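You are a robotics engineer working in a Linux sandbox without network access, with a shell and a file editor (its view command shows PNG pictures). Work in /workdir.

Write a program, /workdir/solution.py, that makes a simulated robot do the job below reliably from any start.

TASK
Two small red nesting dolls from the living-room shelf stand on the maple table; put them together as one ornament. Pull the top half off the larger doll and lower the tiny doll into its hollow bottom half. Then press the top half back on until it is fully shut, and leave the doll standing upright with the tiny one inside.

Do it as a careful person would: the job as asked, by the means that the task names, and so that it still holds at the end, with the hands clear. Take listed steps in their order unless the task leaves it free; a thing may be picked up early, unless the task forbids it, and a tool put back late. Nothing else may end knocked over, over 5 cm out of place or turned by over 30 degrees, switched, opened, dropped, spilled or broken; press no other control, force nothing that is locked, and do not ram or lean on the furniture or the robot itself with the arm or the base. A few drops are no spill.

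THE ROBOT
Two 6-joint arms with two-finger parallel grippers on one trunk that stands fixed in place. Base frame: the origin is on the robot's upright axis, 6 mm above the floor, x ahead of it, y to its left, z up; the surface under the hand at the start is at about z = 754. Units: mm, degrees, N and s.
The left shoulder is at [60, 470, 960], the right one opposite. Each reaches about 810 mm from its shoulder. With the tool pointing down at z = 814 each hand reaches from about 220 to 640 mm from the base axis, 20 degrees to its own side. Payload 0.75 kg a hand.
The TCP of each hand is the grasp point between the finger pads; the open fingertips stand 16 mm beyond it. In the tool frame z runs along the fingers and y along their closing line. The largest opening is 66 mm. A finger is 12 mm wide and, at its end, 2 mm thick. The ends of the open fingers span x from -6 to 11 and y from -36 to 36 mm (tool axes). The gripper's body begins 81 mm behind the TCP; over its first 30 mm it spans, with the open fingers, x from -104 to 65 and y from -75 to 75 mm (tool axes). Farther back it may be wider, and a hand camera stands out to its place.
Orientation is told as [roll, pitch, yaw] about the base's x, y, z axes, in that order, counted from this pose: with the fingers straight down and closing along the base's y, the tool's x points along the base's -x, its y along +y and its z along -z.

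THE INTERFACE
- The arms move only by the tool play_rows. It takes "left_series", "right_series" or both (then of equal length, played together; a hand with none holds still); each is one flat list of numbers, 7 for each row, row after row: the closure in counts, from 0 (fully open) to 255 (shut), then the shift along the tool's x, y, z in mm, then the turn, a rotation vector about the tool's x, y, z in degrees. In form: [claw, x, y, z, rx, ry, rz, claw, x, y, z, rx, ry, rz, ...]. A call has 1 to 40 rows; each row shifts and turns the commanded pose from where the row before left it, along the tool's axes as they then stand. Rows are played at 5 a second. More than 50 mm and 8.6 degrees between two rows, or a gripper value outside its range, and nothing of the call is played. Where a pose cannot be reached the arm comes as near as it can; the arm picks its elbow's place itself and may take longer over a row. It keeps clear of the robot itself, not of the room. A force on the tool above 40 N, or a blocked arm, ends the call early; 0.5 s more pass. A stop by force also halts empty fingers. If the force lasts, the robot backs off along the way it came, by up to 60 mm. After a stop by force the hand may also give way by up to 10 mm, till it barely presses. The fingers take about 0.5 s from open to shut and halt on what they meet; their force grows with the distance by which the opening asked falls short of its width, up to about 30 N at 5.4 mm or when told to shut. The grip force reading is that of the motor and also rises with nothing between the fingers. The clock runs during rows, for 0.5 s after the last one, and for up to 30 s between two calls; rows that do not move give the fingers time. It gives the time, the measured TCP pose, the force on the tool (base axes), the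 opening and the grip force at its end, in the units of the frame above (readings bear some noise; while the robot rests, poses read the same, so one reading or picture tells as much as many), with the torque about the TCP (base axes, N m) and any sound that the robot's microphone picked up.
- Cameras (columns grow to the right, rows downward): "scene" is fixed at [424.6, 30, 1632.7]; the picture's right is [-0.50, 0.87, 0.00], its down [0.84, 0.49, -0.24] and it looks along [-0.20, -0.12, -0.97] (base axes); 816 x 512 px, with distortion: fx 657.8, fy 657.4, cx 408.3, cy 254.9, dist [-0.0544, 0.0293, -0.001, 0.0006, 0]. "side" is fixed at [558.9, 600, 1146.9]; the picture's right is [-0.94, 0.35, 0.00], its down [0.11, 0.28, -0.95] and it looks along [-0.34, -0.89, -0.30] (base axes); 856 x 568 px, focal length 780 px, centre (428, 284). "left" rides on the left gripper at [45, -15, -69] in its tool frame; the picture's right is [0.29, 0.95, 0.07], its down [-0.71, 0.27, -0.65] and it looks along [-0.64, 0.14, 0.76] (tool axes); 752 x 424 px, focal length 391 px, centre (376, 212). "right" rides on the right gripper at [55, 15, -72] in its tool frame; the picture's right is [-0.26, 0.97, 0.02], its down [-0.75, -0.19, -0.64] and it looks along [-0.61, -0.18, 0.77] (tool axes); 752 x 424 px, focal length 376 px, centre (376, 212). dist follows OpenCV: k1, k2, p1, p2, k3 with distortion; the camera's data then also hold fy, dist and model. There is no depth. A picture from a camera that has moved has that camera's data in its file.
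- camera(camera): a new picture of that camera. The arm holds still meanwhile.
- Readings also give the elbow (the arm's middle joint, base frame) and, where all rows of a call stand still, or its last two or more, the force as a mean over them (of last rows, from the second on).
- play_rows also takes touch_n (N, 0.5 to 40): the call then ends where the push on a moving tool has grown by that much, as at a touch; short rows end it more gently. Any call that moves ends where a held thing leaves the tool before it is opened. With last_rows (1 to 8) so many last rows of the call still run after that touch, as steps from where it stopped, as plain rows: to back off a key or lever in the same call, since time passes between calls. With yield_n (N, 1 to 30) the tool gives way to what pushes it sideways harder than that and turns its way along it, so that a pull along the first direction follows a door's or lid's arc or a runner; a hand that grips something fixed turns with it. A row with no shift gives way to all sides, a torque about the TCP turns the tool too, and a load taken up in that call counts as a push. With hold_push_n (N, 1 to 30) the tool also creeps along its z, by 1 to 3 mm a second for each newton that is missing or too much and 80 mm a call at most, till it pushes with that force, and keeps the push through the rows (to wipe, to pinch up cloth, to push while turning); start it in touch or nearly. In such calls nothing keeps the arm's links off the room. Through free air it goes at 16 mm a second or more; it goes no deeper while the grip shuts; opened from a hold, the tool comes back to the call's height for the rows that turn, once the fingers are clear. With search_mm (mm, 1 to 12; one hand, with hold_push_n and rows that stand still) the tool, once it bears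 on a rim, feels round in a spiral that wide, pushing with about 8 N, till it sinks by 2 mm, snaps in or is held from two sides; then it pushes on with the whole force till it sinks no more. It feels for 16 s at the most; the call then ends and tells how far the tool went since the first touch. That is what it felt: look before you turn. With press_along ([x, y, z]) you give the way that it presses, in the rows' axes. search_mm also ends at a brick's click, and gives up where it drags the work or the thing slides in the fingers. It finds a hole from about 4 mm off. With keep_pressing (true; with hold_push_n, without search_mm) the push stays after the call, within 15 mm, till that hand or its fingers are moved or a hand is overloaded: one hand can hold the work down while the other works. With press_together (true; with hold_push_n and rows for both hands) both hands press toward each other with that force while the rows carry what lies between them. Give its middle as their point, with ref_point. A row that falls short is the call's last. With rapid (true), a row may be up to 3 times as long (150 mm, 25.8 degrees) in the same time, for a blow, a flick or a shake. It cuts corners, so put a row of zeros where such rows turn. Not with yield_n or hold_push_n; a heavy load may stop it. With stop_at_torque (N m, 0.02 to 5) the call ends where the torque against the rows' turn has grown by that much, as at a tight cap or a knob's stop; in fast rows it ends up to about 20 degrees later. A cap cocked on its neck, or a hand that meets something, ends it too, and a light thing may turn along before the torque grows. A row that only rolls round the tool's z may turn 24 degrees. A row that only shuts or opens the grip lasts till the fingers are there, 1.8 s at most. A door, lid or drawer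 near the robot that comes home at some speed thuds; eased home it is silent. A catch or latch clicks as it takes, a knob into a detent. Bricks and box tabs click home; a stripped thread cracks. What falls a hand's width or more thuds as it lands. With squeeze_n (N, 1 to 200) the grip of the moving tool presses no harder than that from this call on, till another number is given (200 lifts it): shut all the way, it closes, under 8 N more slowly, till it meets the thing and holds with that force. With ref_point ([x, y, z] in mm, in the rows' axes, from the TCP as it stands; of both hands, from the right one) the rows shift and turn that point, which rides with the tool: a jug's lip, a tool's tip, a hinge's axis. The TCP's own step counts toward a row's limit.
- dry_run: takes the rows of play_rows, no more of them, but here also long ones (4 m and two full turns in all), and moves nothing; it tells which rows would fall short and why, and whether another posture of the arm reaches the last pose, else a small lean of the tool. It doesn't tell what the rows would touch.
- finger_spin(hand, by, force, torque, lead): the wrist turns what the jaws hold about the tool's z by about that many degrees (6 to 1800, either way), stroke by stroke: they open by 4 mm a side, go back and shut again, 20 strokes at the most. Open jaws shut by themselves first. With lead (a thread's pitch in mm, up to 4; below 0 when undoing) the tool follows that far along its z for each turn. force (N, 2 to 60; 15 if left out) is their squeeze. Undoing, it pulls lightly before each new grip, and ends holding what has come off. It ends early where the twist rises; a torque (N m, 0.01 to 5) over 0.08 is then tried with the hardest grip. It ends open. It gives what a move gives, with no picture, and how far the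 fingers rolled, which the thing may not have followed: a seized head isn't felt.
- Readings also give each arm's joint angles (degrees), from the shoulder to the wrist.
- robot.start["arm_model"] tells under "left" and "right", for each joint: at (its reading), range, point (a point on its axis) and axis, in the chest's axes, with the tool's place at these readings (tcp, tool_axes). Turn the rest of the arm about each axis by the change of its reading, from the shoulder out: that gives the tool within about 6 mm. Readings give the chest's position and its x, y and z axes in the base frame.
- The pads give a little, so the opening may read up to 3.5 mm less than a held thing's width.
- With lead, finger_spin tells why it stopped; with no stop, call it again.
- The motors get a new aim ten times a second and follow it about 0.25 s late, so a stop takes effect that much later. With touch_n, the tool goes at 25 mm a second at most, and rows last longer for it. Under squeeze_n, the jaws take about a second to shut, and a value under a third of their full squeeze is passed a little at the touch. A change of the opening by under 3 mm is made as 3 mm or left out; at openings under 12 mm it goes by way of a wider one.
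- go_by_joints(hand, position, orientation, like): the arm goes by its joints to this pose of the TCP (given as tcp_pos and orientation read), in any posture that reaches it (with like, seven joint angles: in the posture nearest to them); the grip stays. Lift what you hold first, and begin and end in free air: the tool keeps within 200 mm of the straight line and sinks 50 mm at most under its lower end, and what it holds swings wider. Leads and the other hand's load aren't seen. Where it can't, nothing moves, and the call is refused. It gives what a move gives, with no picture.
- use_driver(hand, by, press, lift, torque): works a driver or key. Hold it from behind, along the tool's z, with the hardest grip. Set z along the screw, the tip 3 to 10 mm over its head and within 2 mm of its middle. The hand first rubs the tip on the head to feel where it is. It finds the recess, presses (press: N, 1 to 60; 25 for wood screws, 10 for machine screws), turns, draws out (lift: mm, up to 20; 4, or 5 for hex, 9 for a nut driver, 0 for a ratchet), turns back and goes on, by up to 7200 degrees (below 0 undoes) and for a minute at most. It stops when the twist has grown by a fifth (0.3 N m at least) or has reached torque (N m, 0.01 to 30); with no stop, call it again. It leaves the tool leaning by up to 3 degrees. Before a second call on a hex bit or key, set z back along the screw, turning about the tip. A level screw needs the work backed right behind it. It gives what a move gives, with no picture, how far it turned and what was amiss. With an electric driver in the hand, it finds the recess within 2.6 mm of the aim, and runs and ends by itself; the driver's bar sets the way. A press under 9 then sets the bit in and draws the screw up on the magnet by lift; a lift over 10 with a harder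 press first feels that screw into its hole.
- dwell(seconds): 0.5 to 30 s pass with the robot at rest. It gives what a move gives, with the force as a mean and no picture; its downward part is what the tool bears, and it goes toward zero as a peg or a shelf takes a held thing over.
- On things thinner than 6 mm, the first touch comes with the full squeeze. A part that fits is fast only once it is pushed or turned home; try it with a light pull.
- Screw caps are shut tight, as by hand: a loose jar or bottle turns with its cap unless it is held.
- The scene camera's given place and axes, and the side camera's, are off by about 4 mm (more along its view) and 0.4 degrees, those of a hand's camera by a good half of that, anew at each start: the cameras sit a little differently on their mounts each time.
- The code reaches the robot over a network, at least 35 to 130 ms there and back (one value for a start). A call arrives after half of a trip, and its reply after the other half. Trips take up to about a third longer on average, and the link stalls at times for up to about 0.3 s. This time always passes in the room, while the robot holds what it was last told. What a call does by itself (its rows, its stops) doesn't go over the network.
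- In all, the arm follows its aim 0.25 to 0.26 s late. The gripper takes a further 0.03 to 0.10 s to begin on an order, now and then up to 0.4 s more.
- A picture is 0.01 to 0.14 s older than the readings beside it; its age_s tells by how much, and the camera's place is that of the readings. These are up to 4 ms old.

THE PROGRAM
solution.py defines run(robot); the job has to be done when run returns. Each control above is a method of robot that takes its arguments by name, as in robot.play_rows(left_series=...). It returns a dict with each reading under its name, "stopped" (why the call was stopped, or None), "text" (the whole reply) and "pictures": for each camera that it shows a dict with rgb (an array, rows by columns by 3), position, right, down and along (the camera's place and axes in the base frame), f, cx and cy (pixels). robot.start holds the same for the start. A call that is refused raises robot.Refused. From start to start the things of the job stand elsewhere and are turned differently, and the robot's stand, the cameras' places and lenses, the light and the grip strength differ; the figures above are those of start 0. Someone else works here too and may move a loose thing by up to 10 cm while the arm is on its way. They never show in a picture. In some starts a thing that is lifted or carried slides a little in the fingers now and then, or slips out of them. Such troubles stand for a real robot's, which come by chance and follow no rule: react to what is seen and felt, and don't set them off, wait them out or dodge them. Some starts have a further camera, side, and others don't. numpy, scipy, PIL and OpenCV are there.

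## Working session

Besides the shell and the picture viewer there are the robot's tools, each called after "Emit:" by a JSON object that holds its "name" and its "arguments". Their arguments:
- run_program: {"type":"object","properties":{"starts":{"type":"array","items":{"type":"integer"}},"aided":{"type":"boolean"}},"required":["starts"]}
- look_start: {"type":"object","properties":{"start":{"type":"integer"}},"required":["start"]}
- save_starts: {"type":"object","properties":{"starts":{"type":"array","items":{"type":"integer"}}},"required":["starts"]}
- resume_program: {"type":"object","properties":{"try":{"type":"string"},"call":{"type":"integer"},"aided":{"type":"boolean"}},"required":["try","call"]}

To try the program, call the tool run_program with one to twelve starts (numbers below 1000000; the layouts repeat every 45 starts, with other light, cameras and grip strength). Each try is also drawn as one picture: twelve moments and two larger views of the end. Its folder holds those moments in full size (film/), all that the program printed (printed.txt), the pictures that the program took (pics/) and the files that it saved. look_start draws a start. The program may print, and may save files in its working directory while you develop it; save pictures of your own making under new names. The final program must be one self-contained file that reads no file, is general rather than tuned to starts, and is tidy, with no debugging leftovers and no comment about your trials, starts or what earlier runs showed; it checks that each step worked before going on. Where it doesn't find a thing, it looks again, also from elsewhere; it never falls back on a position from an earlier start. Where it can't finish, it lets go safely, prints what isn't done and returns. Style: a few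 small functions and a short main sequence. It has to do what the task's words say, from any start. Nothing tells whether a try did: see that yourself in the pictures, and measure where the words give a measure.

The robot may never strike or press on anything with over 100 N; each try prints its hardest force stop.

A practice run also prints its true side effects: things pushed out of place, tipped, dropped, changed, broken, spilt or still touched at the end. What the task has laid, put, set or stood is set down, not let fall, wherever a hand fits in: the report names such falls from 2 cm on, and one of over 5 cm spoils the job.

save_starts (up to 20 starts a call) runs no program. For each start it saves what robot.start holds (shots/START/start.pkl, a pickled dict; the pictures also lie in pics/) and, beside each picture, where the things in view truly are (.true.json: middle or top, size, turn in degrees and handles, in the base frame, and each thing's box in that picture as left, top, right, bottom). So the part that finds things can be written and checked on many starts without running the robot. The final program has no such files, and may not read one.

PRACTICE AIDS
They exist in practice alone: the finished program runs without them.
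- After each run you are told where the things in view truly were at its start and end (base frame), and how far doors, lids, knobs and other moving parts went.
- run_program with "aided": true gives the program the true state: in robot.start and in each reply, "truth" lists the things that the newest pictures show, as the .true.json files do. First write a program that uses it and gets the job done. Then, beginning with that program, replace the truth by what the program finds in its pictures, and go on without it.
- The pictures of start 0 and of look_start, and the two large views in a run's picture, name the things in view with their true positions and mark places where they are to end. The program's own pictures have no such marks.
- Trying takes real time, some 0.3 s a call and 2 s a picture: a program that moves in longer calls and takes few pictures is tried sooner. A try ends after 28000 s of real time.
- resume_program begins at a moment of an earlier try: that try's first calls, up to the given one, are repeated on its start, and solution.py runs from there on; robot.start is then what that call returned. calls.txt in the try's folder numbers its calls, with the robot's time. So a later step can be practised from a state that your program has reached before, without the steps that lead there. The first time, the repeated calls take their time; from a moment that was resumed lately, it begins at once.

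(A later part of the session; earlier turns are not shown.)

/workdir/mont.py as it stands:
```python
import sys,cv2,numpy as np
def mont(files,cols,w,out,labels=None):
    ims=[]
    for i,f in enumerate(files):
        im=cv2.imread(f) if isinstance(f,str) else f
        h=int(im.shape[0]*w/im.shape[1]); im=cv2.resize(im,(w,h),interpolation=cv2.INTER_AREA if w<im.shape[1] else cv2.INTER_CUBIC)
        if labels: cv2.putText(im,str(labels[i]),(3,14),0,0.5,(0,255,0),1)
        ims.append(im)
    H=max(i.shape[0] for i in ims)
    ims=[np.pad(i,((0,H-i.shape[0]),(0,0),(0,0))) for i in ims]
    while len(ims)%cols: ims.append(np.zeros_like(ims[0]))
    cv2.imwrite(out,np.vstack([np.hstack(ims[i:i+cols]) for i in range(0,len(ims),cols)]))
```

```bash
cd /workdir && for s in 123 78; do echo == $s; ./L 60.$s | head -62 | cut -c1-170; done
```

```text
== 123
 > find larger doll tiny doll
 survey [567 -615 17] [570 -674 27] lar [569 -673] tin [566 -614]
 plan 13.2 right [500.0 -80.0 760.0] 75 -75
 > take right larger doll [569.9 -673.6 760.0] 15
 caliper right 33.1 H 59.1
 caliper right 33.8 H 60.3
 light larger doll -1.5
 took H 60.3 w 31.9 bias [-4.9 -4.5 -1.0]
 > set_down [500.0 -80.0 760.0] 75
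 > carry [495.1 -84.5 759.0] 75 58
 > take left larger doll [500.0 -80.0 760.0] -75
 HEARD pop 96.1
 light larger doll 0.8
 took H 60.3 w 33.8 bias [-3.5 -7.9 1.8]
 > pull
 H [4.7 -8.4 22.6] [-1 -2] 0.42 0.76 W [-2.1 -2.3 22.4] [-2 -8] 0.91 0.67 = [0.2 1.3 21.2] sec[499,-88,770]/9 sma[570,-616,782]/0 top[501,-88,820]/1
 survey [567 -615 16] tin [566 -614]
 > set_down [621.8 -703.6 760.0] 35
 > carry [620.7 -709.2 760.4] 35 48
 > find tiny doll
 survey [567 -615 17] [622 -699 26] tin [566 -614] top [622 -698]
 > take right tiny doll [566.6 -614.6 760.0] 65
 light tiny doll -1.3
 took H 60.3 w 19.8 bias [-0.3 -5.6 -2.3]
 > bring 18
 lean [5.0 -6.1 0.2] 0.82 sec[499,-88,770]/8 sma[568,-615,783]/0 top[626,-702,779]/0
 > carry [512.6 -136.0 752.7] 75 47.2
 H [8.5 -52.3 17.8] [0 1] 0.82 0.88 W [6.5 -51.0 22.2] [-2 -1] 0.89 0.84 = [7.7 -47.7 18.8] sec[499,-89,771]/2 sma[510,-138,821]/1
 > hover 8 1.5
 H [2.2 -5.1 16.7] [-1 0] 0.78 0.89 W [1.0 -2.9 17.7] [-2 -1] 0.80 0.89 = [1.2 -2.2 16.8] sec[499,-89,771]/2 sma[502,-92,819]/1
 H [1.1 -1.7 7.9] [0 -1] 0.67 0.90 W [0.3 -0.7 9.0] [-1 -1] 0.82 0.84 = [0.5 0.0 8.2] sec[499,-89,771]/2 sma[501,-90,810]/0
 sink room 11.8 short 1.2
 head 0.30
 > find top half
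 survey [622 -699 26] top [622 -698]
 > take right top half [622.1 -698.9 760.0] 35
 light top half -1.5
 took H 60.3 w 31.9 bias [-0.5 -9.0 -0.5]
 > bring 24
 lean [-4.4 2.6 -0.2] 0.76 sec[500,-88,769]/8 sma[500,-90,778]/8 top[626,-701,779]/0
 > carry [511.4 -136.8 751.8] 75 47.2
 H [6.4 -58.6 21.9] [-1 1] 0.71 0.89 W [3.5 -52.9 25.3] [-4 1] 0.93 0.75 = [4.6 -50.4 22.5] sec[501,-88,770]/4 sma[501,-89,778]/4 top[508,-140,819]/1
 > hover 21 2.5
 H [2.3 -4.0 20.6] [-1 2] 0.71 0.84 W [2.3 -1.1 20.3] [-3 0] 0.88 0.64 = [1.7 -2.3 20.6] sec[501,-88,770]/4 sma[501,-89,778]/4 top[503,-92,818]/0
 H [1.6 -1.8 20.9] [-1 1] 0.66 0.87 W [1.8 -0.0 20.8] [-3 0] 0.87 0.64 = [1.3 -1.0 21.0] sec[501,-88,770]/4 sma[501,-89,778]/4 top[503,-90,819]/1
 > hover 9 2.5
 H [1.3 -1.6 20.8] [-1 1] 0.67 0.88 W [1.5 -0.5 21.2] [-3 0] 0.88 0.66 = [1.2 -1.0 21.0] sec[501,-88,770]/4 sma[501,-89,778]/4 top[503,-90,819]/1
 H [0.7 -3.6 10.2] [-1 0] 0.67 0.87 W [0.8 -2.0 10.8] [-4 2] 0.88 0.64 = [0.5 -2.2 10.4] sec[502,-86,768]/4 sma[502,-88,777]/4 top[503,-90,807]/0
 HEARD thud,thud,thud 245.5
 > hover 5.7 0.8
Trouble: neither hand sees the top half at the bottom half
 > recover
 survey
 > set_down [569.9 -673.6 760.0] 60
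 > carry [569.4 -682.6 759.5] 60 48
 > find top half
 survey [574 -674 26] top [573 -673]
 > take right top half [573.9 -674.0 760.0] 35
 light top half -1.5
 took H 60.3 w 31.5 bias [-2.4 -8.3 -1.4]
 > carry [479.5 -156.0 758.6] 75 48
 > take left bottom half [500.0 -80.0 760.0] -75
== 78
 > find larger doll tiny doll
 survey [587 -669 28] [581 -610 18] lar [586 -669] tin [580 -609]
 plan 13.2 right [500.0 -80.0 760.0] 75 -75
 > take right larger doll [586.8 -669.2 760.0] 15
 caliper right 33.0 H 58.9
 caliper right 33.7 H 60.1
 light larger doll -0.7
 took H 60.1 w 32.3 bias [-22.6 -6.6 -0.6]
 > set_down [500.0 -80.0 760.0] 75
 > carry [477.4 -86.6 759.4] 75 58
 > take left larger doll [500.0 -80.0 760.0] -75
 HEARD pop 83.4
 light larger doll -0.7
 took H 60.1 w 33.0 bias [-25.5 -9.7 0.4]
 > pull
 HEARD snap 85.8
 H [0.5 -2.0 0.6] [-2 1] 0.52 0.71 W [1.8 2.6 -0.7] [-2 5] 0.64 0.53 = [0.1 -1.1 0.8] sec[475,-92,779]/9 sma[570,-616,782]/0 top[477,-88,806]/9
 HEARD pop 90.6
 H [9.6 -3.0 22.5] [-4 3] 0.48 0.81 W [4.5 0.8 20.4] [0 -2] 0.87 0.82 = [5.9 3.1 20.6] sec[476,-91,778]/8 sma[570,-616,782]/0 top[483,-85,825]/7
 survey [581 -610 18] tin [580 -609]
 > set_down [646.8 -669.2 760.0] 35
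 > carry [624.0 -677.4 759.5] 35 48
 > find tiny doll
 survey [581 -609 18] [640 -664 27] tin [580 -609] top [640 -663]
 > take right tiny doll [580.7 -609.4 760.0] 60
Trouble: the right camera does not show the tiny doll where it should be
 > recover
 > find tiny doll
 survey [524 -566 18] [640 -664 27] tin [523 -566] top [640 -663]
 > take right tiny doll [523.5 -566.4 760.0] 75
 light tiny doll -2.0
 took H 60.1 w 19.1 bias [-14.5 -10.9 -3.3]
 > bring 18
 lean [8.8 -3.2 0.2] 0.89 sec[476,-92,779]/8 sma[511,-572,782]/1 top[632,-672,779]/0
 > carry [488.0 -137.4 759.4] 75 47.1
 H [5.3 -48.4 16.3] [-2 3] 0.80 0.88 W [4.5 -46.7 17.1] [-1 1] 0.86 0.83 = [4.7 -46.2 16.4] sec[476,-93,779]/3 sma[484,-139,825]/5
 > hover 8 1.5
 H [3.2 -3.2 17.0] [-4 0] 0.77 0.86 W [2.1 -3.2 17.8] [-4 0] 0.78 0.45 = [2.7 -2.0 17.0] sec[476,-93,779]/3 sma[480,-95,826]/2
 H [1.2 -1.4 8.1] [0 -1] 0.75 0.86 W [1.3 0.9 7.8] [-1 -2] 0.73 0.84 = [0.8 -0.2 8.2] sec[476,-93,779]/3 sma[477,-94,818]/1
 sink room 12.9 short 1.0
 head 0.21
 > find top half
 survey [640 -664 27] top [640 -663]
 > take right top half [640.1 -663.8 760.0] 35
 light top half -2.0
 took H 60.1 w 31.4 bias [-13.0 -14.3 -0.5]
 > bring 24
 lean [-0.9 -1.2 -0.1] 0.91 sec[476,-93,779]/3 sma[478,-94,787]/3 top[633,-673,779]/0
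 > carry [487.5 -140.5 758.9] 75 47.1
Trouble: stopped in row 29 (right hand): the held thing left the tool; the commanded pose is now the measured one
 > recover
 > find top half
 survey
 survey
 survey
 survey
 survey
 survey
 survey
Trouble: the top half is nowhere to be seen
 > recover
 > find top half
```

View /workdir/runs/060_start111/film.png

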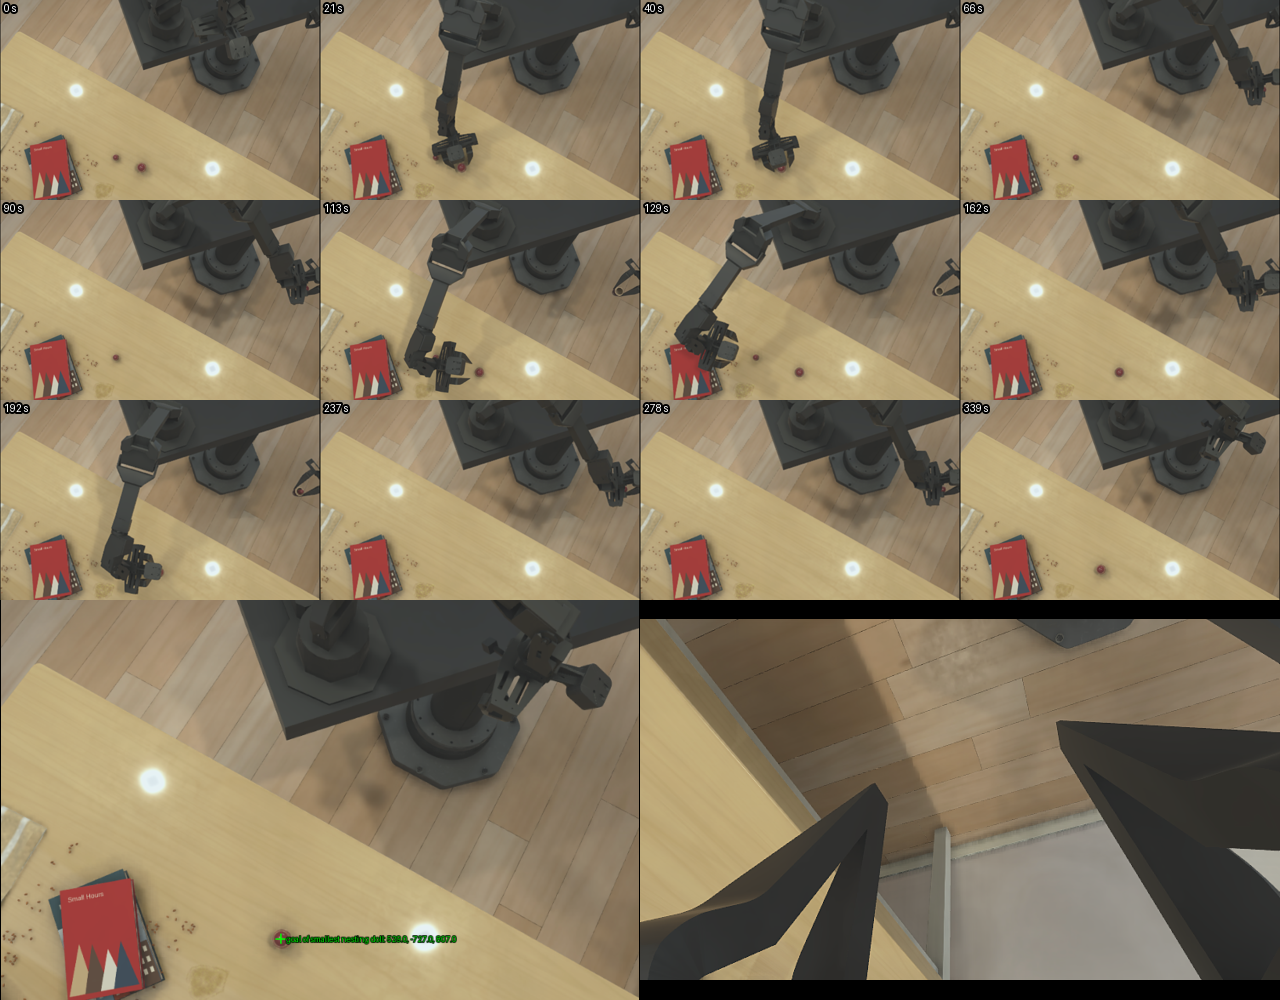

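Emit:
{"name": "run_program", "arguments": {"starts": [103,104,105,106,107,108,109,110,112,113,114,115], "aided": true}}

```text
start 103: the program ran to its end; ended at 397 s after 303 calls; force stops 0; side effects: none; picture: runs/061_start103/film.png
truly, at the start (base frame, mm): second smallest nesting doll middle [444.0, 98.0, 782.0], turned 77.0 degrees; smallest nesting doll middle [539.0, 112.0, 786.0], turned 110.0 degrees; top of the second smallest nesting doll middle [444.0, 98.0, 809.0], turned 77.0 degrees; tumbler middle [541.0, 404.0, 813.0], turned 102.0 degrees; poetry book middle [583.0, -210.0, 800.0], turned 117.0 degrees; travel book middle [583.0, -210.0, 779.0], turned 130.0 degrees; tea timer middle [726.0, 354.0, 829.0], turned 94.0 degrees
truly, at the end (base frame, mm): second smallest nesting doll middle [444.0, 103.0, 782.0], turned 85.0 degrees; smallest nesting doll middle [443.0, 103.0, 790.0], turned 111.0 degrees; top of the second smallest nesting doll middle [444.0, 103.0, 809.0], turned 3.0 degrees; tumbler middle [541.0, 404.0, 813.0], turned 102.0 degrees; poetry book middle [583.0, -210.0, 800.0], turned 117.0 degrees; travel book middle [583.0, -210.0, 779.0], turned 130.0 degrees
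pop 68.9; Trouble: the tiny doll is not where it was; Trouble: the top half has been moved; snap 365.9; Done: the doll stands shut, with the tiny one inside.

start 104: the program ran to its end; ended at 240 s after 186 calls; force stops 0; side effects: none; picture: runs/061_start104/film.png
truly, at the start (base frame, mm): second smallest nesting doll middle [409.0, 9.0, 768.0], turned 95.0 degrees; smallest nesting doll middle [451.0, -114.0, 772.0], turned 11.0 degrees; top of the second smallest nesting doll middle [409.0, 9.0, 794.0], turned 95.0 degrees; poetry book middle [510.0, -327.0, 788.0], turned 86.0 degrees; travel book middle [511.0, -327.0, 767.0], turned 99.0 degrees; tea timer middle [697.0, 161.0, 817.0], turned 84.0 degrees; tumbler middle [653.0, 309.0, 801.0], turned 107.0 degrees
truly, at the end (base frame, mm): second smallest nesting doll middle [404.0, 7.0, 768.0], turned 98.0 degrees; smallest nesting doll middle [402.0, 7.0, 776.0], turned 28.0 degrees; poetry book middle [510.0, -327.0, 788.0], turned 86.0 degrees; travel book middle [511.0, -327.0, 767.0], turned 99.0 degrees; top of the second smallest nesting doll middle [404.0, 7.0, 794.0], turned 93.0 degrees; tumbler middle [653.0, 309.0, 801.0], turned 107.0 degrees
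pop 72.8; snap 203.1; Done: the doll stands shut, with the tiny one inside.

start 105: the program ran to its end; ended at 237 s after 194 calls; force stops 0; side effects: none; picture: runs/061_start105/film.png
truly, at the start (base frame, mm): second smallest nesting doll middle [434.0, 47.0, 775.0], turned 80.0 degrees; smallest nesting doll middle [541.0, -31.0, 779.0], turned 167.0 degrees; top of the second smallest nesting doll middle [434.0, 47.0, 801.0], turned 80.0 degrees; poetry book middle [568.0, -276.0, 794.0], turned 65.0 degrees; travel book middle [568.0, -276.0, 773.0], turned 78.0 degrees
truly, at the end (base frame, mm): second smallest nesting doll middle [430.0, 44.0, 775.0], turned 81.0 degrees; smallest nesting doll middle [430.0, 45.0, 783.0], turned 169.0 degrees; top of the second smallest nesting doll middle [430.0, 44.0, 801.0], turned 79.0 degrees; poetry book middle [568.0, -276.0, 794.0], turned 65.0 degrees; tumbler middle [570.0, 333.0, 807.0], turned 84.0 degrees; travel book middle [568.0, -276.0, 773.0], turned 78.0 degrees; tea timer middle [705.0, 211.0, 823.0], turned 93.0 degrees
pop 74.5; snap 202.0; Done: the doll stands shut, with the tiny one inside.

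start 106: the program ran to its end; ended at 200 s after 174 calls; force stops 0; side effects: none; picture: runs/061_start106/film.png
truly, at the start (base frame, mm): second smallest nesting doll middle [431.0, 62.0, 782.0], turned 75.0 degrees; smallest nesting doll middle [417.0, -72.0, 786.0], turned -137.0 degrees; top of the second smallest nesting doll middle [431.0, 62.0, 809.0], turned 75.0 degrees; tumbler middle [521.0, 401.0, 813.0], turned 40.0 degrees; tea timer middle [668.0, 241.0, 830.0], turned 144.0 degrees; poetry book middle [601.0, -247.0, 800.0], turned 121.0 degrees
truly, at the end (base frame, mm): second smallest nesting doll middle [431.0, 61.0, 782.0], turned 79.0 degrees; smallest nesting doll middle [429.0, 60.0, 790.0], turned -127.0 degrees; top of the second smallest nesting doll middle [431.0, 61.0, 809.0], turned 82.0 degrees; tumbler middle [521.0, 401.0, 813.0], turned 40.0 degrees; poetry book middle [601.0, -247.0, 800.0], turned 121.0 degrees; travel book middle [602.0, -247.0, 779.0], turned 134.0 degrees; tea timer middle [668.0, 241.0, 830.0], turned 144.0 degrees; mug middle [566.0, 559.0, 815.0], turned -161.0 degrees
pop 66.0; snap 171.1; Done: the doll stands shut, with the tiny one inside.

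start 107: the program ran to its end; ended at 320 s after 243 calls; force stops 0; side effects: none; picture: runs/061_start107/film.png
truly, at the start (base frame, mm): second smallest nesting doll middle [425.0, 39.0, 775.0], turned 86.0 degrees; smallest nesting doll middle [403.0, -132.0, 779.0], turned 102.0 degrees; top of the second smallest nesting doll middle [425.0, 39.0, 800.0], turned 86.0 degrees; tea timer middle [673.0, 147.0, 825.0], turned 98.0 degrees; tumbler middle [605.0, 341.0, 808.0], turned 89.0 degrees; poetry book middle [566.0, -289.0, 795.0], turned 137.0 degrees
truly, at the end (base frame, mm): second smallest nesting doll middle [427.0, 40.0, 775.0], turned 89.0 degrees; smallest nesting doll middle [426.0, 40.0, 783.0], turned 101.0 degrees; poetry book middle [566.0, -289.0, 795.0], turned 137.0 degrees; top of the second smallest nesting doll middle [427.0, 40.0, 800.0], turned 90.0 degrees; travel book middle [566.0, -289.0, 774.0], turned 150.0 degrees; tumbler middle [605.0, 341.0, 808.0], turned 89.0 degrees; mug middle [614.0, 448.0, 810.0], turned 171.0 degrees; tea timer middle [673.0, 147.0, 825.0], turned 98.0 degrees
Trouble: the left camera does not show the larger doll where it should be; pop 139.6; snap 289.7; Done: the doll stands shut, with the tiny one inside.

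start 108: the program ran to its end; ended at 237 s after 206 calls; force stops 0; side effects: none; picture: runs/061_start108/film.png
truly, at the start (base frame, mm): second smallest nesting doll middle [499.0, 42.0, 769.0], turned 70.0 degrees; smallest nesting doll middle [570.0, -145.0, 773.0], turned -91.0 degrees; top of the second smallest nesting doll middle [499.0, 42.0, 796.0], turned 70.0 degrees; poetry book middle [609.0, -285.0, 788.0], turned 62.0 degrees; travel book middle [609.0, -286.0, 767.0], turned 75.0 degrees; tumbler middle [596.0, 321.0, 801.0], turned 81.0 degrees
truly, at the end (base frame, mm): second smallest nesting doll middle [501.0, 40.0, 769.0], turned 66.0 degrees; smallest nesting doll middle [500.0, 41.0, 778.0], turned 4.0 degrees; tumbler middle [596.0, 321.0, 801.0], turned 81.0 degrees; top of the second smallest nesting doll middle [501.0, 40.0, 796.0], turned 67.0 degrees; poetry book middle [609.0, -285.0, 788.0], turned 62.0 degrees; travel book middle [609.0, -286.0, 767.0], turned 75.0 degrees
pop 65.1; snap 207.1; Done: the doll stands shut, with the tiny one inside.

start 109: the program ran to its end; ended at 227 s after 189 calls; force stops 0; side effects: none; picture: runs/061_start109/film.png
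truly, at the start (base frame, mm): second smallest nesting doll middle [440.0, 101.0, 773.0], turned 69.0 degrees; smallest nesting doll middle [382.0, -66.0, 778.0], turned -86.0 degrees; top of the second smallest nesting doll middle [440.0, 101.0, 801.0], turned 69.0 degrees; poetry book middle [620.0, -250.0, 791.0], turned 68.0 degrees; travel book middle [620.0, -250.0, 770.0], turned 81.0 degrees; tea timer middle [640.0, 259.0, 821.0], turned 50.0 degrees
truly, at the end (base frame, mm): second smallest nesting doll middle [435.0, 100.0, 773.0], turned 65.0 degrees; smallest nesting doll middle [433.0, 101.0, 782.0], turned -82.0 degrees; top of the second smallest nesting doll middle [435.0, 100.0, 801.0], turned 67.0 degrees; tumbler middle [567.0, 438.0, 804.0], turned 109.0 degrees; poetry book middle [620.0, -250.0, 791.0], turned 68.0 degrees; tea timer middle [640.0, 259.0, 821.0], turned 50.0 degrees; travel book middle [620.0, -250.0, 770.0], turned 81.0 degrees; napkin middle [588.0, -497.0, 760.0], its own corners [[694.0, -593.0, 759.0], [694.0, -587.0, 760.0], [687.0, -589.0, 761.0], [684.0, -592.0, 762.0]], 26% lying open
pop 28.1; snap 29.4; pop 75.2; snap 195.4; Done: the doll stands shut, with the tiny one inside.

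start 110: the program ran to its end; ended at 215 s after 194 calls; force stops 0; side effects: none; picture: runs/061_start110/film.png
truly, at the start (base frame, mm): second smallest nesting doll middle [409.0, 63.0, 767.0], turned 80.0 degrees; smallest nesting doll middle [394.0, -34.0, 771.0], turned 129.0 degrees; top of the second smallest nesting doll middle [409.0, 63.0, 792.0], turned 80.0 degrees; tumbler middle [559.0, 320.0, 800.0], turned 89.0 degrees; tea timer middle [684.0, 244.0, 816.0], turned 89.0 degrees; mug middle [552.0, 494.0, 801.0], turned 145.0 degrees; poetry book middle [540.0, -228.0, 787.0], turned 72.0 degrees; travel book middle [541.0, -228.0, 766.0], turned 85.0 degrees
truly, at the end (base frame, mm): second smallest nesting doll middle [407.0, 61.0, 767.0], turned 77.0 degrees; smallest nesting doll middle [406.0, 60.0, 775.0], turned 137.0 degrees; top of the second smallest nesting doll middle [407.0, 61.0, 792.0], turned 82.0 degrees; poetry book middle [540.0, -228.0, 787.0], turned 72.0 degrees; travel book middle [541.0, -228.0, 766.0], turned 85.0 degrees; tumbler middle [559.0, 320.0, 800.0], turned 89.0 degrees; mug middle [552.0, 494.0, 801.0], turned 145.0 degrees; tea timer middle [684.0, 244.0, 816.0], turned 89.0 degrees; napkin middle [574.0, -524.0, 756.0], its own corners [[680.0, -620.0, 754.0], [680.0, -614.0, 756.0], [672.0, -616.0, 757.0], [669.0, -619.0, 758.0]], 26% lying open
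pop 62.8; snap 185.4; Done: the doll stands shut, with the tiny one inside.

start 112: the program ran to its end; ended at 283 s after 218 calls; force stops 0; side effects: none; picture: runs/061_start112/film.png
truly, at the start (base frame, mm): second smallest nesting doll middle [420.0, 55.0, 771.0], turned 73.0 degrees; smallest nesting doll middle [322.0, 37.0, 775.0], turned -53.0 degrees; tumbler middle [516.0, 340.0, 804.0], turned 88.0 degrees; tea timer middle [604.0, 262.0, 821.0], turned 136.0 degrees; top of the second smallest nesting doll middle [420.0, 55.0, 796.0], turned 73.0 degrees; teaspoon middle [641.0, 370.0, 765.0], turned 103.0 degrees; poetry book middle [577.0, -204.0, 791.0], turned 39.0 degrees; mug middle [618.0, 541.0, 806.0], turned -158.0 degrees; travel book middle [577.0, -204.0, 770.0], turned 52.0 degrees
truly, at the end (base frame, mm): second smallest nesting doll middle [416.0, 56.0, 771.0], turned 72.0 degrees; smallest nesting doll middle [417.0, 56.0, 779.0], turned -59.0 degrees; tumbler middle [516.0, 340.0, 804.0], turned 88.0 degrees; top of the second smallest nesting doll middle [416.0, 56.0, 796.0], turned 75.0 degrees; poetry book middle [577.0, -204.0, 791.0], turned 39.0 degrees; tea timer middle [604.0, 262.0, 821.0], turned 136.0 degrees; travel book middle [577.0, -204.0, 770.0], turned 52.0 degrees; teaspoon middle [641.0, 370.0, 765.0], turned 103.0 degrees
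pop 72.2; Trouble: the right camera does not show the tiny doll where it should be; snap 250.2; Done: the doll stands shut, with the tiny one inside.

start 113: the program ran to its end; ended at 245 s after 192 calls; force stops 0; side effects: none; picture: runs/061_start113/film.png
truly, at the start (base frame, mm): second smallest nesting doll middle [423.0, 10.0, 776.0], turned 77.0 degrees; smallest nesting doll middle [548.0, -17.0, 780.0], turned 48.0 degrees; top of the second smallest nesting doll middle [423.0, 10.0, 801.0], turned 77.0 degrees; poetry book middle [546.0, -313.0, 796.0], turned 85.0 degrees; travel book middle [546.0, -313.0, 775.0], turned 98.0 degrees
truly, at the end (base frame, mm): second smallest nesting doll middle [422.0, 13.0, 776.0], turned 74.0 degrees; smallest nesting doll middle [422.0, 12.0, 784.0], turned 44.0 degrees; poetry book middle [546.0, -313.0, 796.0], turned 85.0 degrees; travel book middle [546.0, -313.0, 775.0], turned 98.0 degrees; tumbler middle [562.0, 296.0, 809.0], turned 134.0 degrees; top of the second smallest nesting doll middle [422.0, 13.0, 801.0], turned 72.0 degrees; mug middle [630.0, 402.0, 810.0], turned -102.0 degrees; tea timer middle [655.0, 159.0, 825.0], turned 84.0 degrees; mug middle [578.0, 576.0, 810.0], turned 137.0 degrees
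pop 57.9; Trouble: the right camera does not show the tiny doll where it should be; snap 212.1; Done: the doll stands shut, with the tiny one inside.

start 114: the program ran to its end; ended at 671 s after 470 calls; force stops 3, the hardest at 40 N; side effects: none; picture: runs/061_start114/film.png
truly, at the start (base frame, mm): second smallest nesting doll middle [429.0, 97.0, 779.0], turned 108.0 degrees; smallest nesting doll middle [506.0, 25.0, 784.0], turned 137.0 degrees; top of the second smallest nesting doll middle [429.0, 97.0, 807.0], turned 108.0 degrees; poetry book middle [606.0, -179.0, 798.0], turned 71.0 degrees; travel book middle [606.0, -179.0, 777.0], turned 84.0 degrees; tea timer middle [651.0, 234.0, 827.0], turned 145.0 degrees
truly, at the end (base frame, mm): second smallest nesting doll middle [431.0, 97.0, 779.0], turned 109.0 degrees; smallest nesting doll middle [576.0, -36.0, 774.0], turned -112.0 degrees; top of the second smallest nesting doll middle [353.0, 52.0, 781.0], turned 113.0 degrees; poetry book middle [606.0, -179.0, 798.0], turned 71.0 degrees; tumbler middle [554.0, 471.0, 811.0], turned 86.0 degrees; travel book middle [606.0, -179.0, 777.0], turned 84.0 degrees; tea timer middle [651.0, 234.0, 827.0], turned 145.0 degrees; mug middle [557.0, 570.0, 812.0], turned -148.0 degrees; napkin middle [622.0, -494.0, 767.0], its own corners [[734.0, -583.0, 765.0], [734.0, -576.0, 767.0], [727.0, -579.0, 768.0], [724.0, -582.0, 769.0]], 26% lying open
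m after the stop); Trouble: the left hand cannot get to [571.0 -31.0 787.0]; Trouble: the left hand cannot get to [545.0 -16.0 810.0]; Trouble: the left hand cannot get to [545.0 -15.0 810.0]; Trouble: the left hand cannot get to [545.0 -16.0 809.0]; Trouble: the left hand cannot get to [544.0 -15.0 810.0]; Trouble: the left hand cannot get to [544.0 -15.0 810.0]; Not done: the tiny doll is not inside the larger one.

start 115: the program ran to its end; ended at 221 s after 186 calls; force stops 0; side effects: none; picture: runs/061_start115/film.png
truly, at the start (base frame, mm): second smallest nesting doll middle [488.0, -46.0, 783.0], turned 75.0 degrees; smallest nesting doll middle [462.0, -229.0, 787.0], turned -37.0 degrees; top of the second smallest nesting doll middle [488.0, -46.0, 808.0], turned 75.0 degrees; tea timer middle [737.0, 101.0, 832.0], turned 85.0 degrees; tumbler middle [678.0, 250.0, 815.0], turned 37.0 degrees
truly, at the end (base frame, mm): second smallest nesting doll middle [488.0, -49.0, 783.0], turned 73.0 degrees; smallest nesting doll middle [490.0, -49.0, 790.0], turned -43.0 degrees; top of the second smallest nesting doll middle [488.0, -49.0, 808.0], turned 75.0 degrees; poetry book middle [659.0, -404.0, 802.0], turned 59.0 degrees; tumbler middle [678.0, 250.0, 815.0], turned 37.0 degrees; travel book middle [659.0, -404.0, 781.0], turned 72.0 degrees
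pop 61.3; Done: the doll stands shut, with the tiny one inside.
```

```bash
cd /workdir && ./L 61.114 | sed -n 10,75p | cut -c1-170; echo; ./L 61.103 | sed -n 10,48p | cut -c1-170; echo;  ./L 61.107 | head -16; ./L 61.115 | tail -12
```

```text
 HEARD pop 72.0
 light larger doll 0.1
 took H 58.4 w 32.2 bias [3.8 0.5 5.0]
 > pull
 H [-1.1 5.7 6.9] [-1 2] 0.26 0.56 W [0.1 1.2 12.9] [-1 0] 0.88 0.71 = [0.2 1.2 12.8] sec[431,97,780]/1 sma[506,25,784]/0 top[431,99,821]/1
 survey [506 22 17] tin [506 21]
 > set_down [349.5 52.5 760.0] 85
 > carry [353.1 49.0 759.0] 85 48
 > find tiny doll
 survey [506 22 16] [354 49 25] top [354 48] tin [506 22]
 > take right tiny doll [506.1 22.1 760.0] 80
Trouble: the right camera does not show the tiny doll where it should be
 > recover
 > find tiny doll
 survey [354 49 25] top [353 48]
 survey [354 49 24] top [353 48]
 survey [537 -46 12] tin [536 -46]
 > take right tiny doll [536.5 -46.3 760.0] 80
 > stand_up tiny doll
 lying 12.2 left 0 54 azimuth -24.14945107006102
Trouble: stopped in row 6 (left hand): the force on the tool passed its limit at 40 N (the readings are from after the stop); the commanded pose is now the measured one
 > recover
Trouble: stopped in row 6 (left hand): the force on the tool passed its limit at 40 N (the readings are from after the stop); the commanded pose is now the measured one
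 > recover
Trouble: stopped in row 7 (left hand): the force on the tool passed its limit at 40 N (the readings are from after the stop); the commanded pose is now the measured one
 > recover
 > find tiny doll
 survey [354 49 25] top [353 48]
 survey [354 49 25] top [353 48]
 survey [566 28 29] top [566 27]
 survey [354 49 25] top [353 48]
 survey [536 -46 12] tin [536 -46]
 > take right tiny doll [536.1 -46.3 760.0] 80
 > stand_up tiny doll
 lying 12.1 left 0 54 azimuth -24.050745196381815
Trouble: the left hand cannot get to [571.0 -31.0 787.0]
 > recover
 > find tiny doll
 survey [354 49 25] top [353 48]
 survey [354 49 24] top [353 48]
 survey [566 29 30] top [566 29]
 survey [354 49 24] top [353 48]
 survey [536 -46 12] tin [536 -46]
 > take right tiny doll [536.0 -46.3 760.0] 80
 > stand_up tiny doll
 lying 12.2 left 0 54 azimuth -24.32083517886641
Trouble: the left hand cannot get to [545.0 -16.0 810.0]
 > recover
 > find tiny doll
 survey [354 49 24] top [353 48]
 survey [354 49 24] top [353 48]
 survey [567 27 29] top [567 26]
 survey [354 49 24] top [353 48]
 survey [536 -45 13] tin [536 -45]
 > take right tiny doll [536.4 -45.1 760.0] 80
 > stand_up tiny doll
 lying 12.2 left 0 54 azimuth -24.007557870936665
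Trouble: the left hand cannot get to [545.0 -15.0 810.0]
 > recover
 > find tiny doll
 survey [354 49 24] top [353 48]
 survey [354 49 24] top [353 48]
 survey [567 27 29] top [567 26]
 survey [354 49 25] top [353 48]
 survey [537 -46 13] tin [536 -45]
 > take right tiny doll [536.5 -45.6 760.0] 80

 light larger doll 0.5
 took H 57.1 w 32.0 bias [-11.3 2.5 3.7]
 > pull
 H [0.8 -1.6 0.1] [0 1] 0.55 0.55 W [-1.1 -2.3 1.4] [-3 1] 0.77 0.70 = [0.1 -0.0 0.2] sec[443,103,782]/0 sma[539,112,786]/0 top[443,103,810]/0
 HEARD pop 68.9
 H [1.6 5.2 24.3] [2 -1] 0.75 0.73 W [1.8 4.8 24.1] [0 0] 0.91 0.83 = [1.8 4.7 24.3] sec[443,103,782]/1 sma[539,112,786]/0 top[445,108,834]/1
 survey [539 116 18]
 > set_down [491.4 24.1 760.0] 75
 > carry [471.6 32.9 749.1] 75 48
 > find tiny doll
 survey [493 23 27] [539 116 18] top [492 23]
 survey [493 23 27] [539 116 18] top [492 22]
 survey [467 -61 23] [494 16 17] top [467 -61] tin [494 16]
 > take left tiny doll [494.2 16.4 760.0] 0
Trouble: the tiny doll is not where it was
 > recover
 > find tiny doll
 survey [492 23 27] [539 116 18] top [492 23] tin [539 116]
 > take left tiny doll [539.2 116.2 760.0] -70
 light tiny doll -0.9
 took H 57.1 w 19.5 bias [-6.6 -3.8 4.3]
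 > carry [415.9 164.0 764.3] -70 48
 > take right bottom half [446.4 102.0 760.0] 80
 light bottom half 0.0
 took H 57.1 w 31.5 bias [-33.9 18.5 -11.4]
 > bring 18
 lean [-0.6 0.1 -0.1] 0.74 sec[446,103,782]/0 sma[423,161,838]/1 top[497,18,783]/0
 > carry [448.2 145.5 764.3] -70 45.8
 H [2.9 45.3 18.1] [1 -1] 0.79 0.78 W [8.7 43.3 18.6] [-1 0] 0.87 0.91 = [5.1 48.8 20.0] sec[446,103,782]/0 sma[455,146,831]/0 top[497,18,783]/0
 > hover 8 1.5
 H [5.5 -3.9 17.2] [2 -1] 0.66 0.77 W [6.9 -8.3 14.8] [-2 -1] 0.77 0.63 = [5.1 -4.1 17.1] sec[446,103,782]/0 sma[450,97,830]/1 top[497,18,783]/0
 H [-0.9 -0.8 7.1] [1 0] 0.80 0.73 W [-1.1 -2.3 6.5] [0 0] 0.77 0.82 = [-1.3 -1.6 7.0] sec[446,103,782]/0 sma[445,102,820]/0 top[497,18,783]/0
 H [-0.2 2.4 7.4] [0 1] 0.79 0.81 W [-0.7 1.1 7.4] [0 1] 0.80 0.90 = [-0.6 1.0 7.3] sec[446,103,782]/0 sma[446,104,820]/1 top[497,18,783]/0
 sink room 12.0 short -1.5
 head 0.40
 > find top half
 survey
 survey
 survey

 > find larger doll tiny doll
 survey [423 39 21] [401 -129 15] lar [423 38] tin [401 -128]
 plan 1.1 right [423.2 38.9 760.0] 80 -70
 > take right larger doll [423.2 38.9 760.0] 80
 caliper right 28.7 H 51.4
 caliper right 28.9 H 51.7
 light larger doll -1.5
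 took H 51.7 w 27.0 bias [6.9 -0.6 7.0]
 > take left larger doll [423.2 38.9 760.0] -70
Trouble: the left camera does not show the larger doll where it should be
 > recover
 > find larger doll tiny doll
 survey [424 38 21] [401 -129 14] lar [424 38] tin [401 -129]
 plan 1.5 right [424.3 38.5 760.0] 30 -120
 > take right larger doll [424.3 38.5 760.0] 30
 light larger doll -1.0
 H [0.2 -3.3 23.1] [1 2] 0.70 0.76 W [-1.5 1.8 23.0] [-3 1] 0.95 0.62 = [-1.8 1.0 22.9] sec[488,-49,787]/2 sma[488,-51,794]/2 top[486,-49,835]/1
 H [2.0 -4.7 7.4] [2 0] 0.66 0.74 W [-0.2 -2.3 9.5] [-3 1] 0.92 0.59 = [0.3 -1.0 8.2] sec[488,-49,787]/2 sma[488,-51,794]/2 top[488,-51,820]/2
 > hover 5.3 0.8
 H [0.4 -3.0 12.1] [3 0] 0.66 0.76 W [0.2 -2.2 12.3] [-1 0] 0.96 0.78 = [0.1 -2.2 12.1] sec[488,-48,783]/0 sma[490,-48,790]/0 top[488,-51,820]/2
 H [1.5 -1.6 5.5] [3 0] 0.61 0.64 W [0.8 0.9 4.4] [-2 0] 0.89 0.76 = [0.4 -0.1 5.2] sec[488,-48,783]/0 sma[490,-48,790]/0 top[489,-49,813]/3
 > press 15
 H [0.2 -1.7 0.7] [1 0] 0.57 0.72 W [-0.6 -0.6 1.1] [-3 2] 0.80 0.77 = [-0.5 -0.5 0.9] sec[488,-49,782]/1 sma[490,-49,790]/1 top[488,-50,808]/1
 H [0.0 -1.6 0.8] [1 0] 0.58 0.69 W [-0.8 -0.7 1.1] [-3 2] 0.82 0.81 = [-0.6 -0.5 1.0] sec[488,-50,782]/1 sma[490,-49,790]/1 top[487,-50,808]/1
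 H [1.1 -1.6 0.2] [0 1] 0.52 0.53 W [-0.7 -0.6 0.8] [-3 1] 0.86 0.80 = [-0.1 0.3 0.5] sec[488,-50,783]/2 sma[489,-50,790]/2 top[487,-51,808]/2
 H [0.5 -0.9 0.1] [1 0] 0.58 0.56 W [-1.3 -3.1 0.5] [-3 2] 0.73 0.66 = [0.1 -0.9 -0.2] sec[487,-50,782]/2 sma[489,-50,790]/2 top[487,-51,807]/2
 lifted 7.4 0.71 sec[488,-49,790]/1 sma[489,-49,797]/1 top[487,-49,815]/1
Done: the doll stands shut,with the tiny one inside.
```

View /workdir/runs/061_start114/film.png

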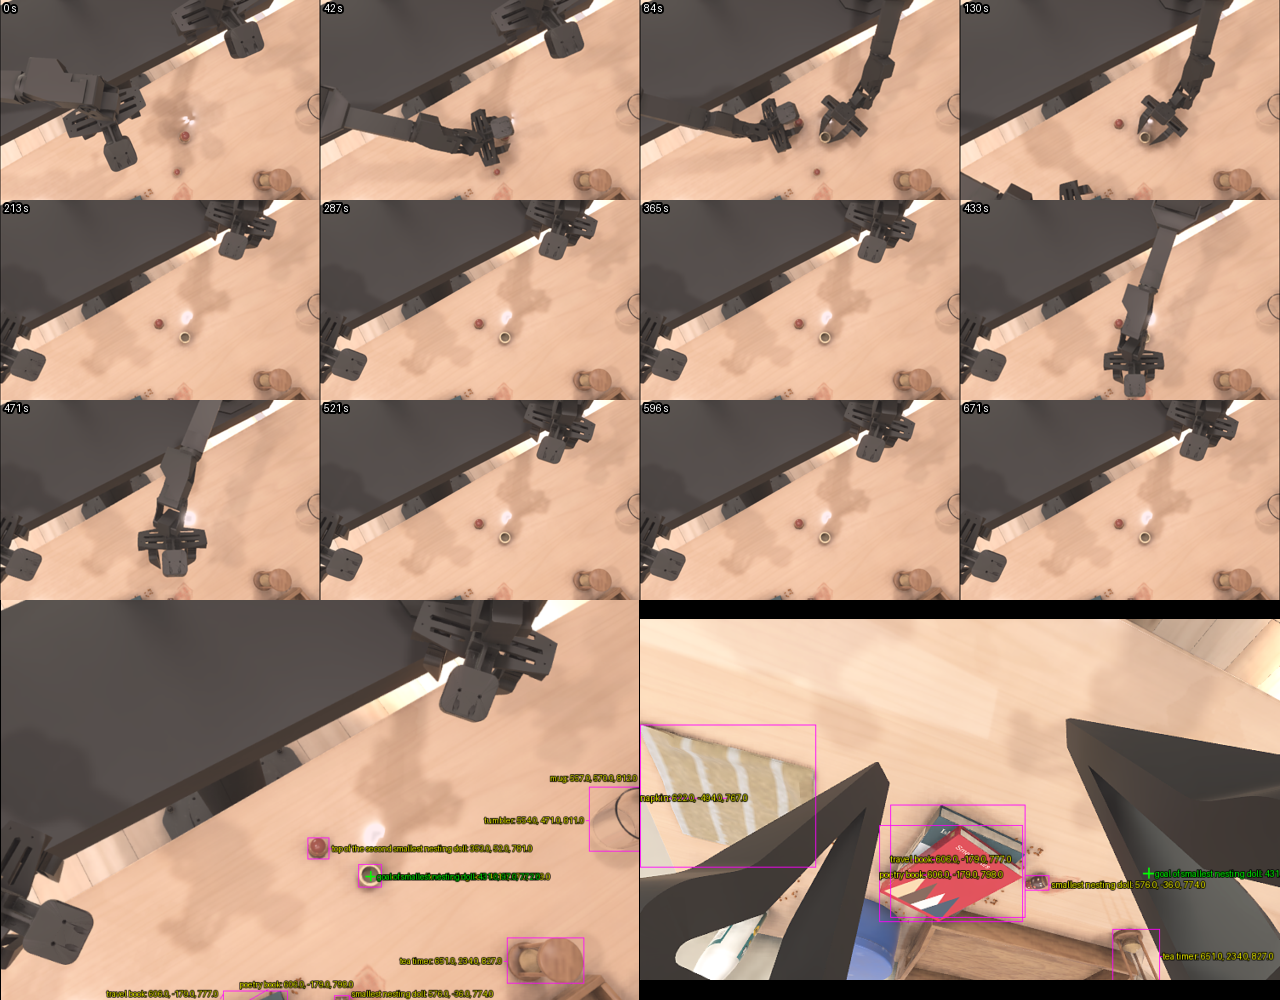

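```bash
cd /workdir && ./L 61.114 'take right tiny' 62 | cut -c1-150
```

```text
 > take right tiny doll [506.1 22.1 760.0] 80
 . r 94.7 [347.4 8.6 856.7] w 66.0 F [5 7 -8]
 . r 98.8 [495.9 -56.8 857.2] w 66.0 F [-20 -16 0]
 . pic 23 sec[431,97,780]/1 sma[506,25,784]/0 top[353,52,781]/0
 . fit tiny doll 0.81 [503.2 25.1 755.6] moved [-7.8 5.2 -5.1] tilt [-1.6 -2.1] H 58.4
 . r 100.4 [495.9 -57.4 857.3] w 39.0 F [-20 -14 0]
 . r 102.8 [493.4 -5.9 822.1] w 39.0 F [-16 -15 5]
 . pic 24 sec[431,97,780]/1 sma[575,-35,775]/98 top[353,52,781]/0
 . fit tiny doll 0.10 [530.3 40.9 754.4] moved [27.2 15.9 -1.2] tilt [-1.4 -1.8] H 58.4
 . fit tiny doll 0.27 [471.9 8.2 800.7] moved [-31.3 -16.9 45.1] tilt [-1.6 -1.7] H 58.4
Trouble: the right camera does not show the tiny doll where it should be
 > recover
 . pic 25 sec[431,97,780]/1 sma[576,-36,774]/98 top[353,52,781]/0
 . r 104.8 [493.2 -4.9 822.0] w 53.0 F [-15 -16 4]
 . r 107.2 [491.0 -18.0 852.8] w 53.0 F [18 16 -6]
 . r 109.0 [487.7 -31.6 899.6] w 53.0 F [18 16 -3]
 . r 110.0 [487.3 -31.6 899.7] w 53.0 F [11 9 1]
 . r 113.9 [299.3 -281.0 995.7] w 53.0 F [11 10 0]
 . pic 26 sec[431,97,780]/1 sma[576,-36,774]/98 top[353,52,781]/0
 . fit bottom half 0.55 [429.0 104.7 767.4] moved [-1.2 3.4 1.6] tilt [-0.5 2.9] H 58.4
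 . fit top half 0.36 [434.0 95.6 793.7] moved [2.3 -5.5 1.6] tilt [1.6 2.7] H 58.4
 . l 115.1 [430.4 104.7 789.2] w 32.2 F [2 -2 0]
 > find tiny doll
 . pic 27 sec[431,97,780]/1 sma[576,-36,774]/98 top[353,52,781]/0
 survey [354 49 25] top [353 48]
 . r 116.2 [299.3 -281.0 995.7] w 53.0 F [11 9 4]
 . r 117.2 [299.0 -280.8 990.0] w 53.0 F [-7 -6 -3]
 . pic 28 sec[431,97,780]/1 sma[576,-36,774]/98 top[353,52,781]/0
 survey [354 49 24] top [353 48]
 . pic 29 sec[431,97,780]/1 sma[576,-36,774]/98 top[353,52,781]/0
 survey [537 -46 12] tin [536 -46]
 > take right tiny doll [536.5 -46.3 760.0] 80
 . r 118.5 [299.3 -281.0 989.1] w 66.0 F [-5 -5 0]
 . r 122.7 [526.5 -124.1 853.5] w 66.0 F [-21 -11 0]
 . pic 30 sec[431,97,780]/1 sma[576,-36,774]/98 top[353,52,781]/0
 . fit tiny doll 0.34 [549.8 -81.2 784.6] moved [8.4 -32.6 23.9] tilt [-3.3 -4.2] H 58.4
 . fit tiny doll 0.67 [561.6 -11.2 758.4] moved [50.6 37.3 -13.8] tilt [16.2 93.3] H 58.4
 . fit tiny doll 0.43 [546.4 -65.1 791.7] moved [31.4 -1.5 19.5] tilt [-36.5 89.2] H 58.4
 . fit tiny doll 0.44 [555.9 -44.8 768.9] moved [29.8 29.8 -3.2] tilt [-47.5 88.2] H 58.4
 . fit tiny doll 0.52 [565.6 -63.9 789.5] moved [24.4 14.8 17.4] tilt [-73.9 78.0] H 58.4
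 . fit tiny doll 0.51 [578.5 -47.7 772.5] moved [22.3 26.8 0.4] tilt [-98.6 58.2] H 58.4
 . fit tiny doll 0.47 [595.1 -21.3 754.4] moved [27.8 42.1 -17.8] tilt [-119.9 36.4] H 58.4
 . fit tiny doll 0.44 [598.7 -14.8 749.6] moved [27.3 33.6 -22.5] tilt [-122.5 35.0] H 58.4
 . fit tiny doll 0.45 [581.0 -13.5 771.0] moved [13.7 19.8 -1.2] tilt [113.8 37.7] H 58.4
 . fit tiny doll 0.25 [559.9 -60.0 770.3] moved [3.6 -37.8 -1.8] tilt [94.8 57.3] H 58.4
 . fit tiny doll 0.40 [578.8 -3.7 767.4] moved [37.6 14.5 -4.7] tilt [68.7 73.4] H 58.4
 . fit tiny doll 0.44 [542.6 -41.0 795.6] moved [16.5 -18.7 23.5] tilt [49.0 83.9] H 58.4
 . fit tiny doll 0.89 [554.9 -22.3 768.6] moved [39.9 11.1 -3.6] tilt [19.7 92.9] H 58.4
 . l 129.6 [430.9 104.3 790.1] w 46.2 F [2 -2 -2]
 . l 131.9 [424.9 122.7 817.6] w 46.2 F [12 -8 -11]
 . l 133.5 [419.7 142.0 857.8] w 46.2 F [11 -7 -10]
 . l 135.1 [419.6 141.4 890.7] w 46.2 F [-2 0 -9]
 . l 141.5 [299.9 280.1 992.2] w 46.2 F [-1 1 -10]
 . r 142.9 [525.1 -123.4 886.1] w 66.0 F [-2 0 -8]
 . r 146.9 [299.5 -280.4 993.2] w 66.0 F [13 7 0]
 > stand_up tiny doll
 lying 12.2 left 0 54 azimuth -24.14945107006102
 . l 150.9 [491.2 11.2 918.8] w 46.2 F [-15 20 -2]
 . l 152.1 [491.9 10.2 919.2] w 39.2 F [2 -3 5]
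 . l 154.4 [492.4 12.6 852.1] w 39.2 F [4 -4 6]
 . l 155.4 [491.3 12.7 849.8] w 39.2 F [3 -4 -8]
 . l 156.4 [491.7 12.2 854.2] w 39.2 F [16 -21 -5]
```

```bash
cd /workdir && ./L 61.103 'find top half' 22 | cut -c1-150; ./L 61.103 | head -4; ./L 61.107 'take left larger' 24 | cut -c1-150; cat ov.py | head -30
```

```text
 > find top half
 . pic 49 sec[446,103,782]/0 sma[445,104,791]/0 top[497,18,783]/0
 survey
 . l 214.4 [429.4 144.5 891.9] w 26.2 F [-1 0 -10]
 . l 219.8 [299.4 280.4 992.9] w 26.2 F [1 0 -10]
 . pic 50 sec[446,103,782]/0 sma[445,104,791]/0 top[497,18,783]/0
 survey
 . pic 51 sec[446,103,782]/0 sma[445,104,791]/0 top[497,18,783]/0
 survey
 . l 220.9 [299.5 280.6 993.0] w 26.2 F [2 -4 0]
 . l 224.5 [419.8 380.3 986.5] w 26.2 F [-15 2 -6]
 . pic 52 sec[446,103,782]/0 sma[445,104,791]/0 top[497,18,783]/0
 survey
 . pic 53 sec[446,103,782]/0 sma[445,104,791]/0 top[497,18,783]/0
 survey [507 51 28] top [507 51]
 . r 225.9 [410.0 115.4 771.6] w 45.5 F [0 1 0]
 . r 228.3 [406.0 97.8 796.9] w 45.5 F [10 15 -11]
 . r 230.1 [401.7 78.8 837.9] w 45.5 F [11 15 -11]
 . l 231.0 [419.2 379.0 986.6] w 26.2 F [6 -3 2]
 . l 234.6 [299.7 281.3 992.8] w 26.2 F [12 -9 3]
 . r 236.4 [400.7 79.2 889.9] w 45.5 F [-2 0 -8]
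 . r 241.4 [299.9 -280.2 995.1] w 45.5 F [10 9 1]
 > find larger doll tiny doll
 survey [446 102 28] [539 116 18] [625 -196 15] lar [446 102] tin [624 -196]
 plan 28.0 right [446.4 102.0 760.0] 75 -75
 > take right larger doll [446.4 102.0 760.0] 75
 > take left larger doll [423.2 38.9 760.0] -70
 . l 41.4 [329.5 128.6 1038.8] w 65.9 F [-6 8 -6]
 . l 46.4 [397.2 110.6 857.9] w 65.9 F [2 -2 6]
 . pic 11 sec[426,39,775]/0 sma[403,-132,779]/0 top[426,39,800]/0
 . fit larger doll 0.62 [430.2 32.4 762.7] moved [7.0 -6.5 2.7] tilt [-1.2 -0.3] H 51.7
 . l 48.2 [396.9 110.6 857.8] w 46.9 F [0 -3 7]
 . l 52.2 [415.6 72.2 812.3] w 46.9 F [2 -1 5]
 . pic 12 sec[426,39,775]/0 sma[403,-132,779]/0 top[426,39,800]/0
 . fit larger doll 0.75 [425.0 37.6 760.0] moved [-5.2 5.2 -2.7] tilt [-0.5 0.4] H 51.7
 . l 55.9 [421.1 44.7 786.7] w 46.9 F [-7 6 7]
 . l 56.9 [421.3 46.2 784.6] w 46.9 F [7 -5 -6]
 . pic 13 sec[427,39,775]/0 sma[403,-132,779]/0 top[427,39,800]/0
 . fit larger doll 0.38 [419.6 38.8 755.9] moved [-5.4 1.2 -4.2] tilt [-2.8 -0.1] H 51.7
 . fit larger doll 0.38 [419.6 38.8 755.9] moved [-5.4 1.2 -4.2] tilt [-2.8 -0.1] H 51.7
Trouble: the left camera does not show the larger doll where it should be
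 > recover
 . l 59.9 [422.3 46.1 784.8] w 61.0 F [1 -1 0]
 . l 62.3 [416.3 64.0 813.0] w 61.0 F [9 -10 -11]
 . l 63.9 [410.1 83.1 853.7] w 61.0 F [10 -8 -11]
 . l 65.7 [409.4 83.4 891.5] w 61.0 F [3 0 -8]
 . l 72.3 [298.0 281.3 992.3] w 61.0 F [-1 0 -8]
 . pic 14 sec[427,39,775]/0 sma[403,-132,779]/0 top[427,39,800]/0
 . r 73.6 [431.0 33.4 811.3] w 42.0 F [7 4 -2]
 . r 76.1 [428.7 16.1 840.4] w 42.0 F [12 13 -9]
for f in ('1_head','2_vis'): exec(open('/workdir/src/%s.py'%f).read())
from mont import mont
import glob,sys,pickle
def draw(m,v,fits,half=None):
    im=cv2.resize(m['pic']['rgb'][...,::-1].copy(),None,fx=2,fy=2,interpolation=cv2.INTER_CUBIC);U=[]
    for part,H,f in fits:
        P,N,line=outline(v.eye,Part(*part),H,f[1],f[2]);e,J,seen=v.edges(P,N,line,3);U.append(v.project(P))
        for u,x,s in zip(U[-1],e,seen): cv2.circle(im,tuple(map(int,np.clip(np.round(u*2+.5),-9999,9999))),1,(255,0,0) if not s else (0,255,0) if abs(x)<1.1 else (0,0,255),-1)
    if U and min(f[2][0] for f in fits)>.3 or len(U)>1: U=np.vstack(U)*2;c=(U.min(0)+U.max(0))/2;r=half or int(np.clip(np.ptp(U,axis=0).max()*.6,80,520))
    else: c=np.array([752,424]);r=520
    return cv2.warpAffine(im,np.float64([[1,0,r-c[0]//1],[0,1,r-c[1]//1]]),(2*r,2*r))[::-1,::-1].copy()
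def hv(m):
    v=View(m['pic'],m['shift'])
    for c in m['hide']: v.hide(c)
    return v
def pics(run):
    a,_,b=run.partition('.');return pickle.load(open(sorted(glob.glob('/workdir/runs/%s_start%s/log.pkl'%(a.zfill(3),b or '*')))[-1],'rb'))
if __name__=='__main__':
    ims=[];L=[]
    for spec in sys.argv[1:]:
        run,_,sel=spec.partition('@');M=list(enumerate(pics(run)))
        if sel: M=[M[i] for i in eval('np.r_[%s]'%sel) if i<len(M)]
        for i,m in M:
            F=m['fits'];ims.append(draw(m,hv(m),[(f[0],f[1],f[5]) for f in F]));L.append('%s %d %s'%(run,i,' '.join('%.2f'%f[5][0] for f in F)))
    c=min(len(ims),4 if len(ims)<=8 else 6 if len(ims)<=24 else 8);mont(ims,c,min(500,1560//c),'pics/m.png',L)
```

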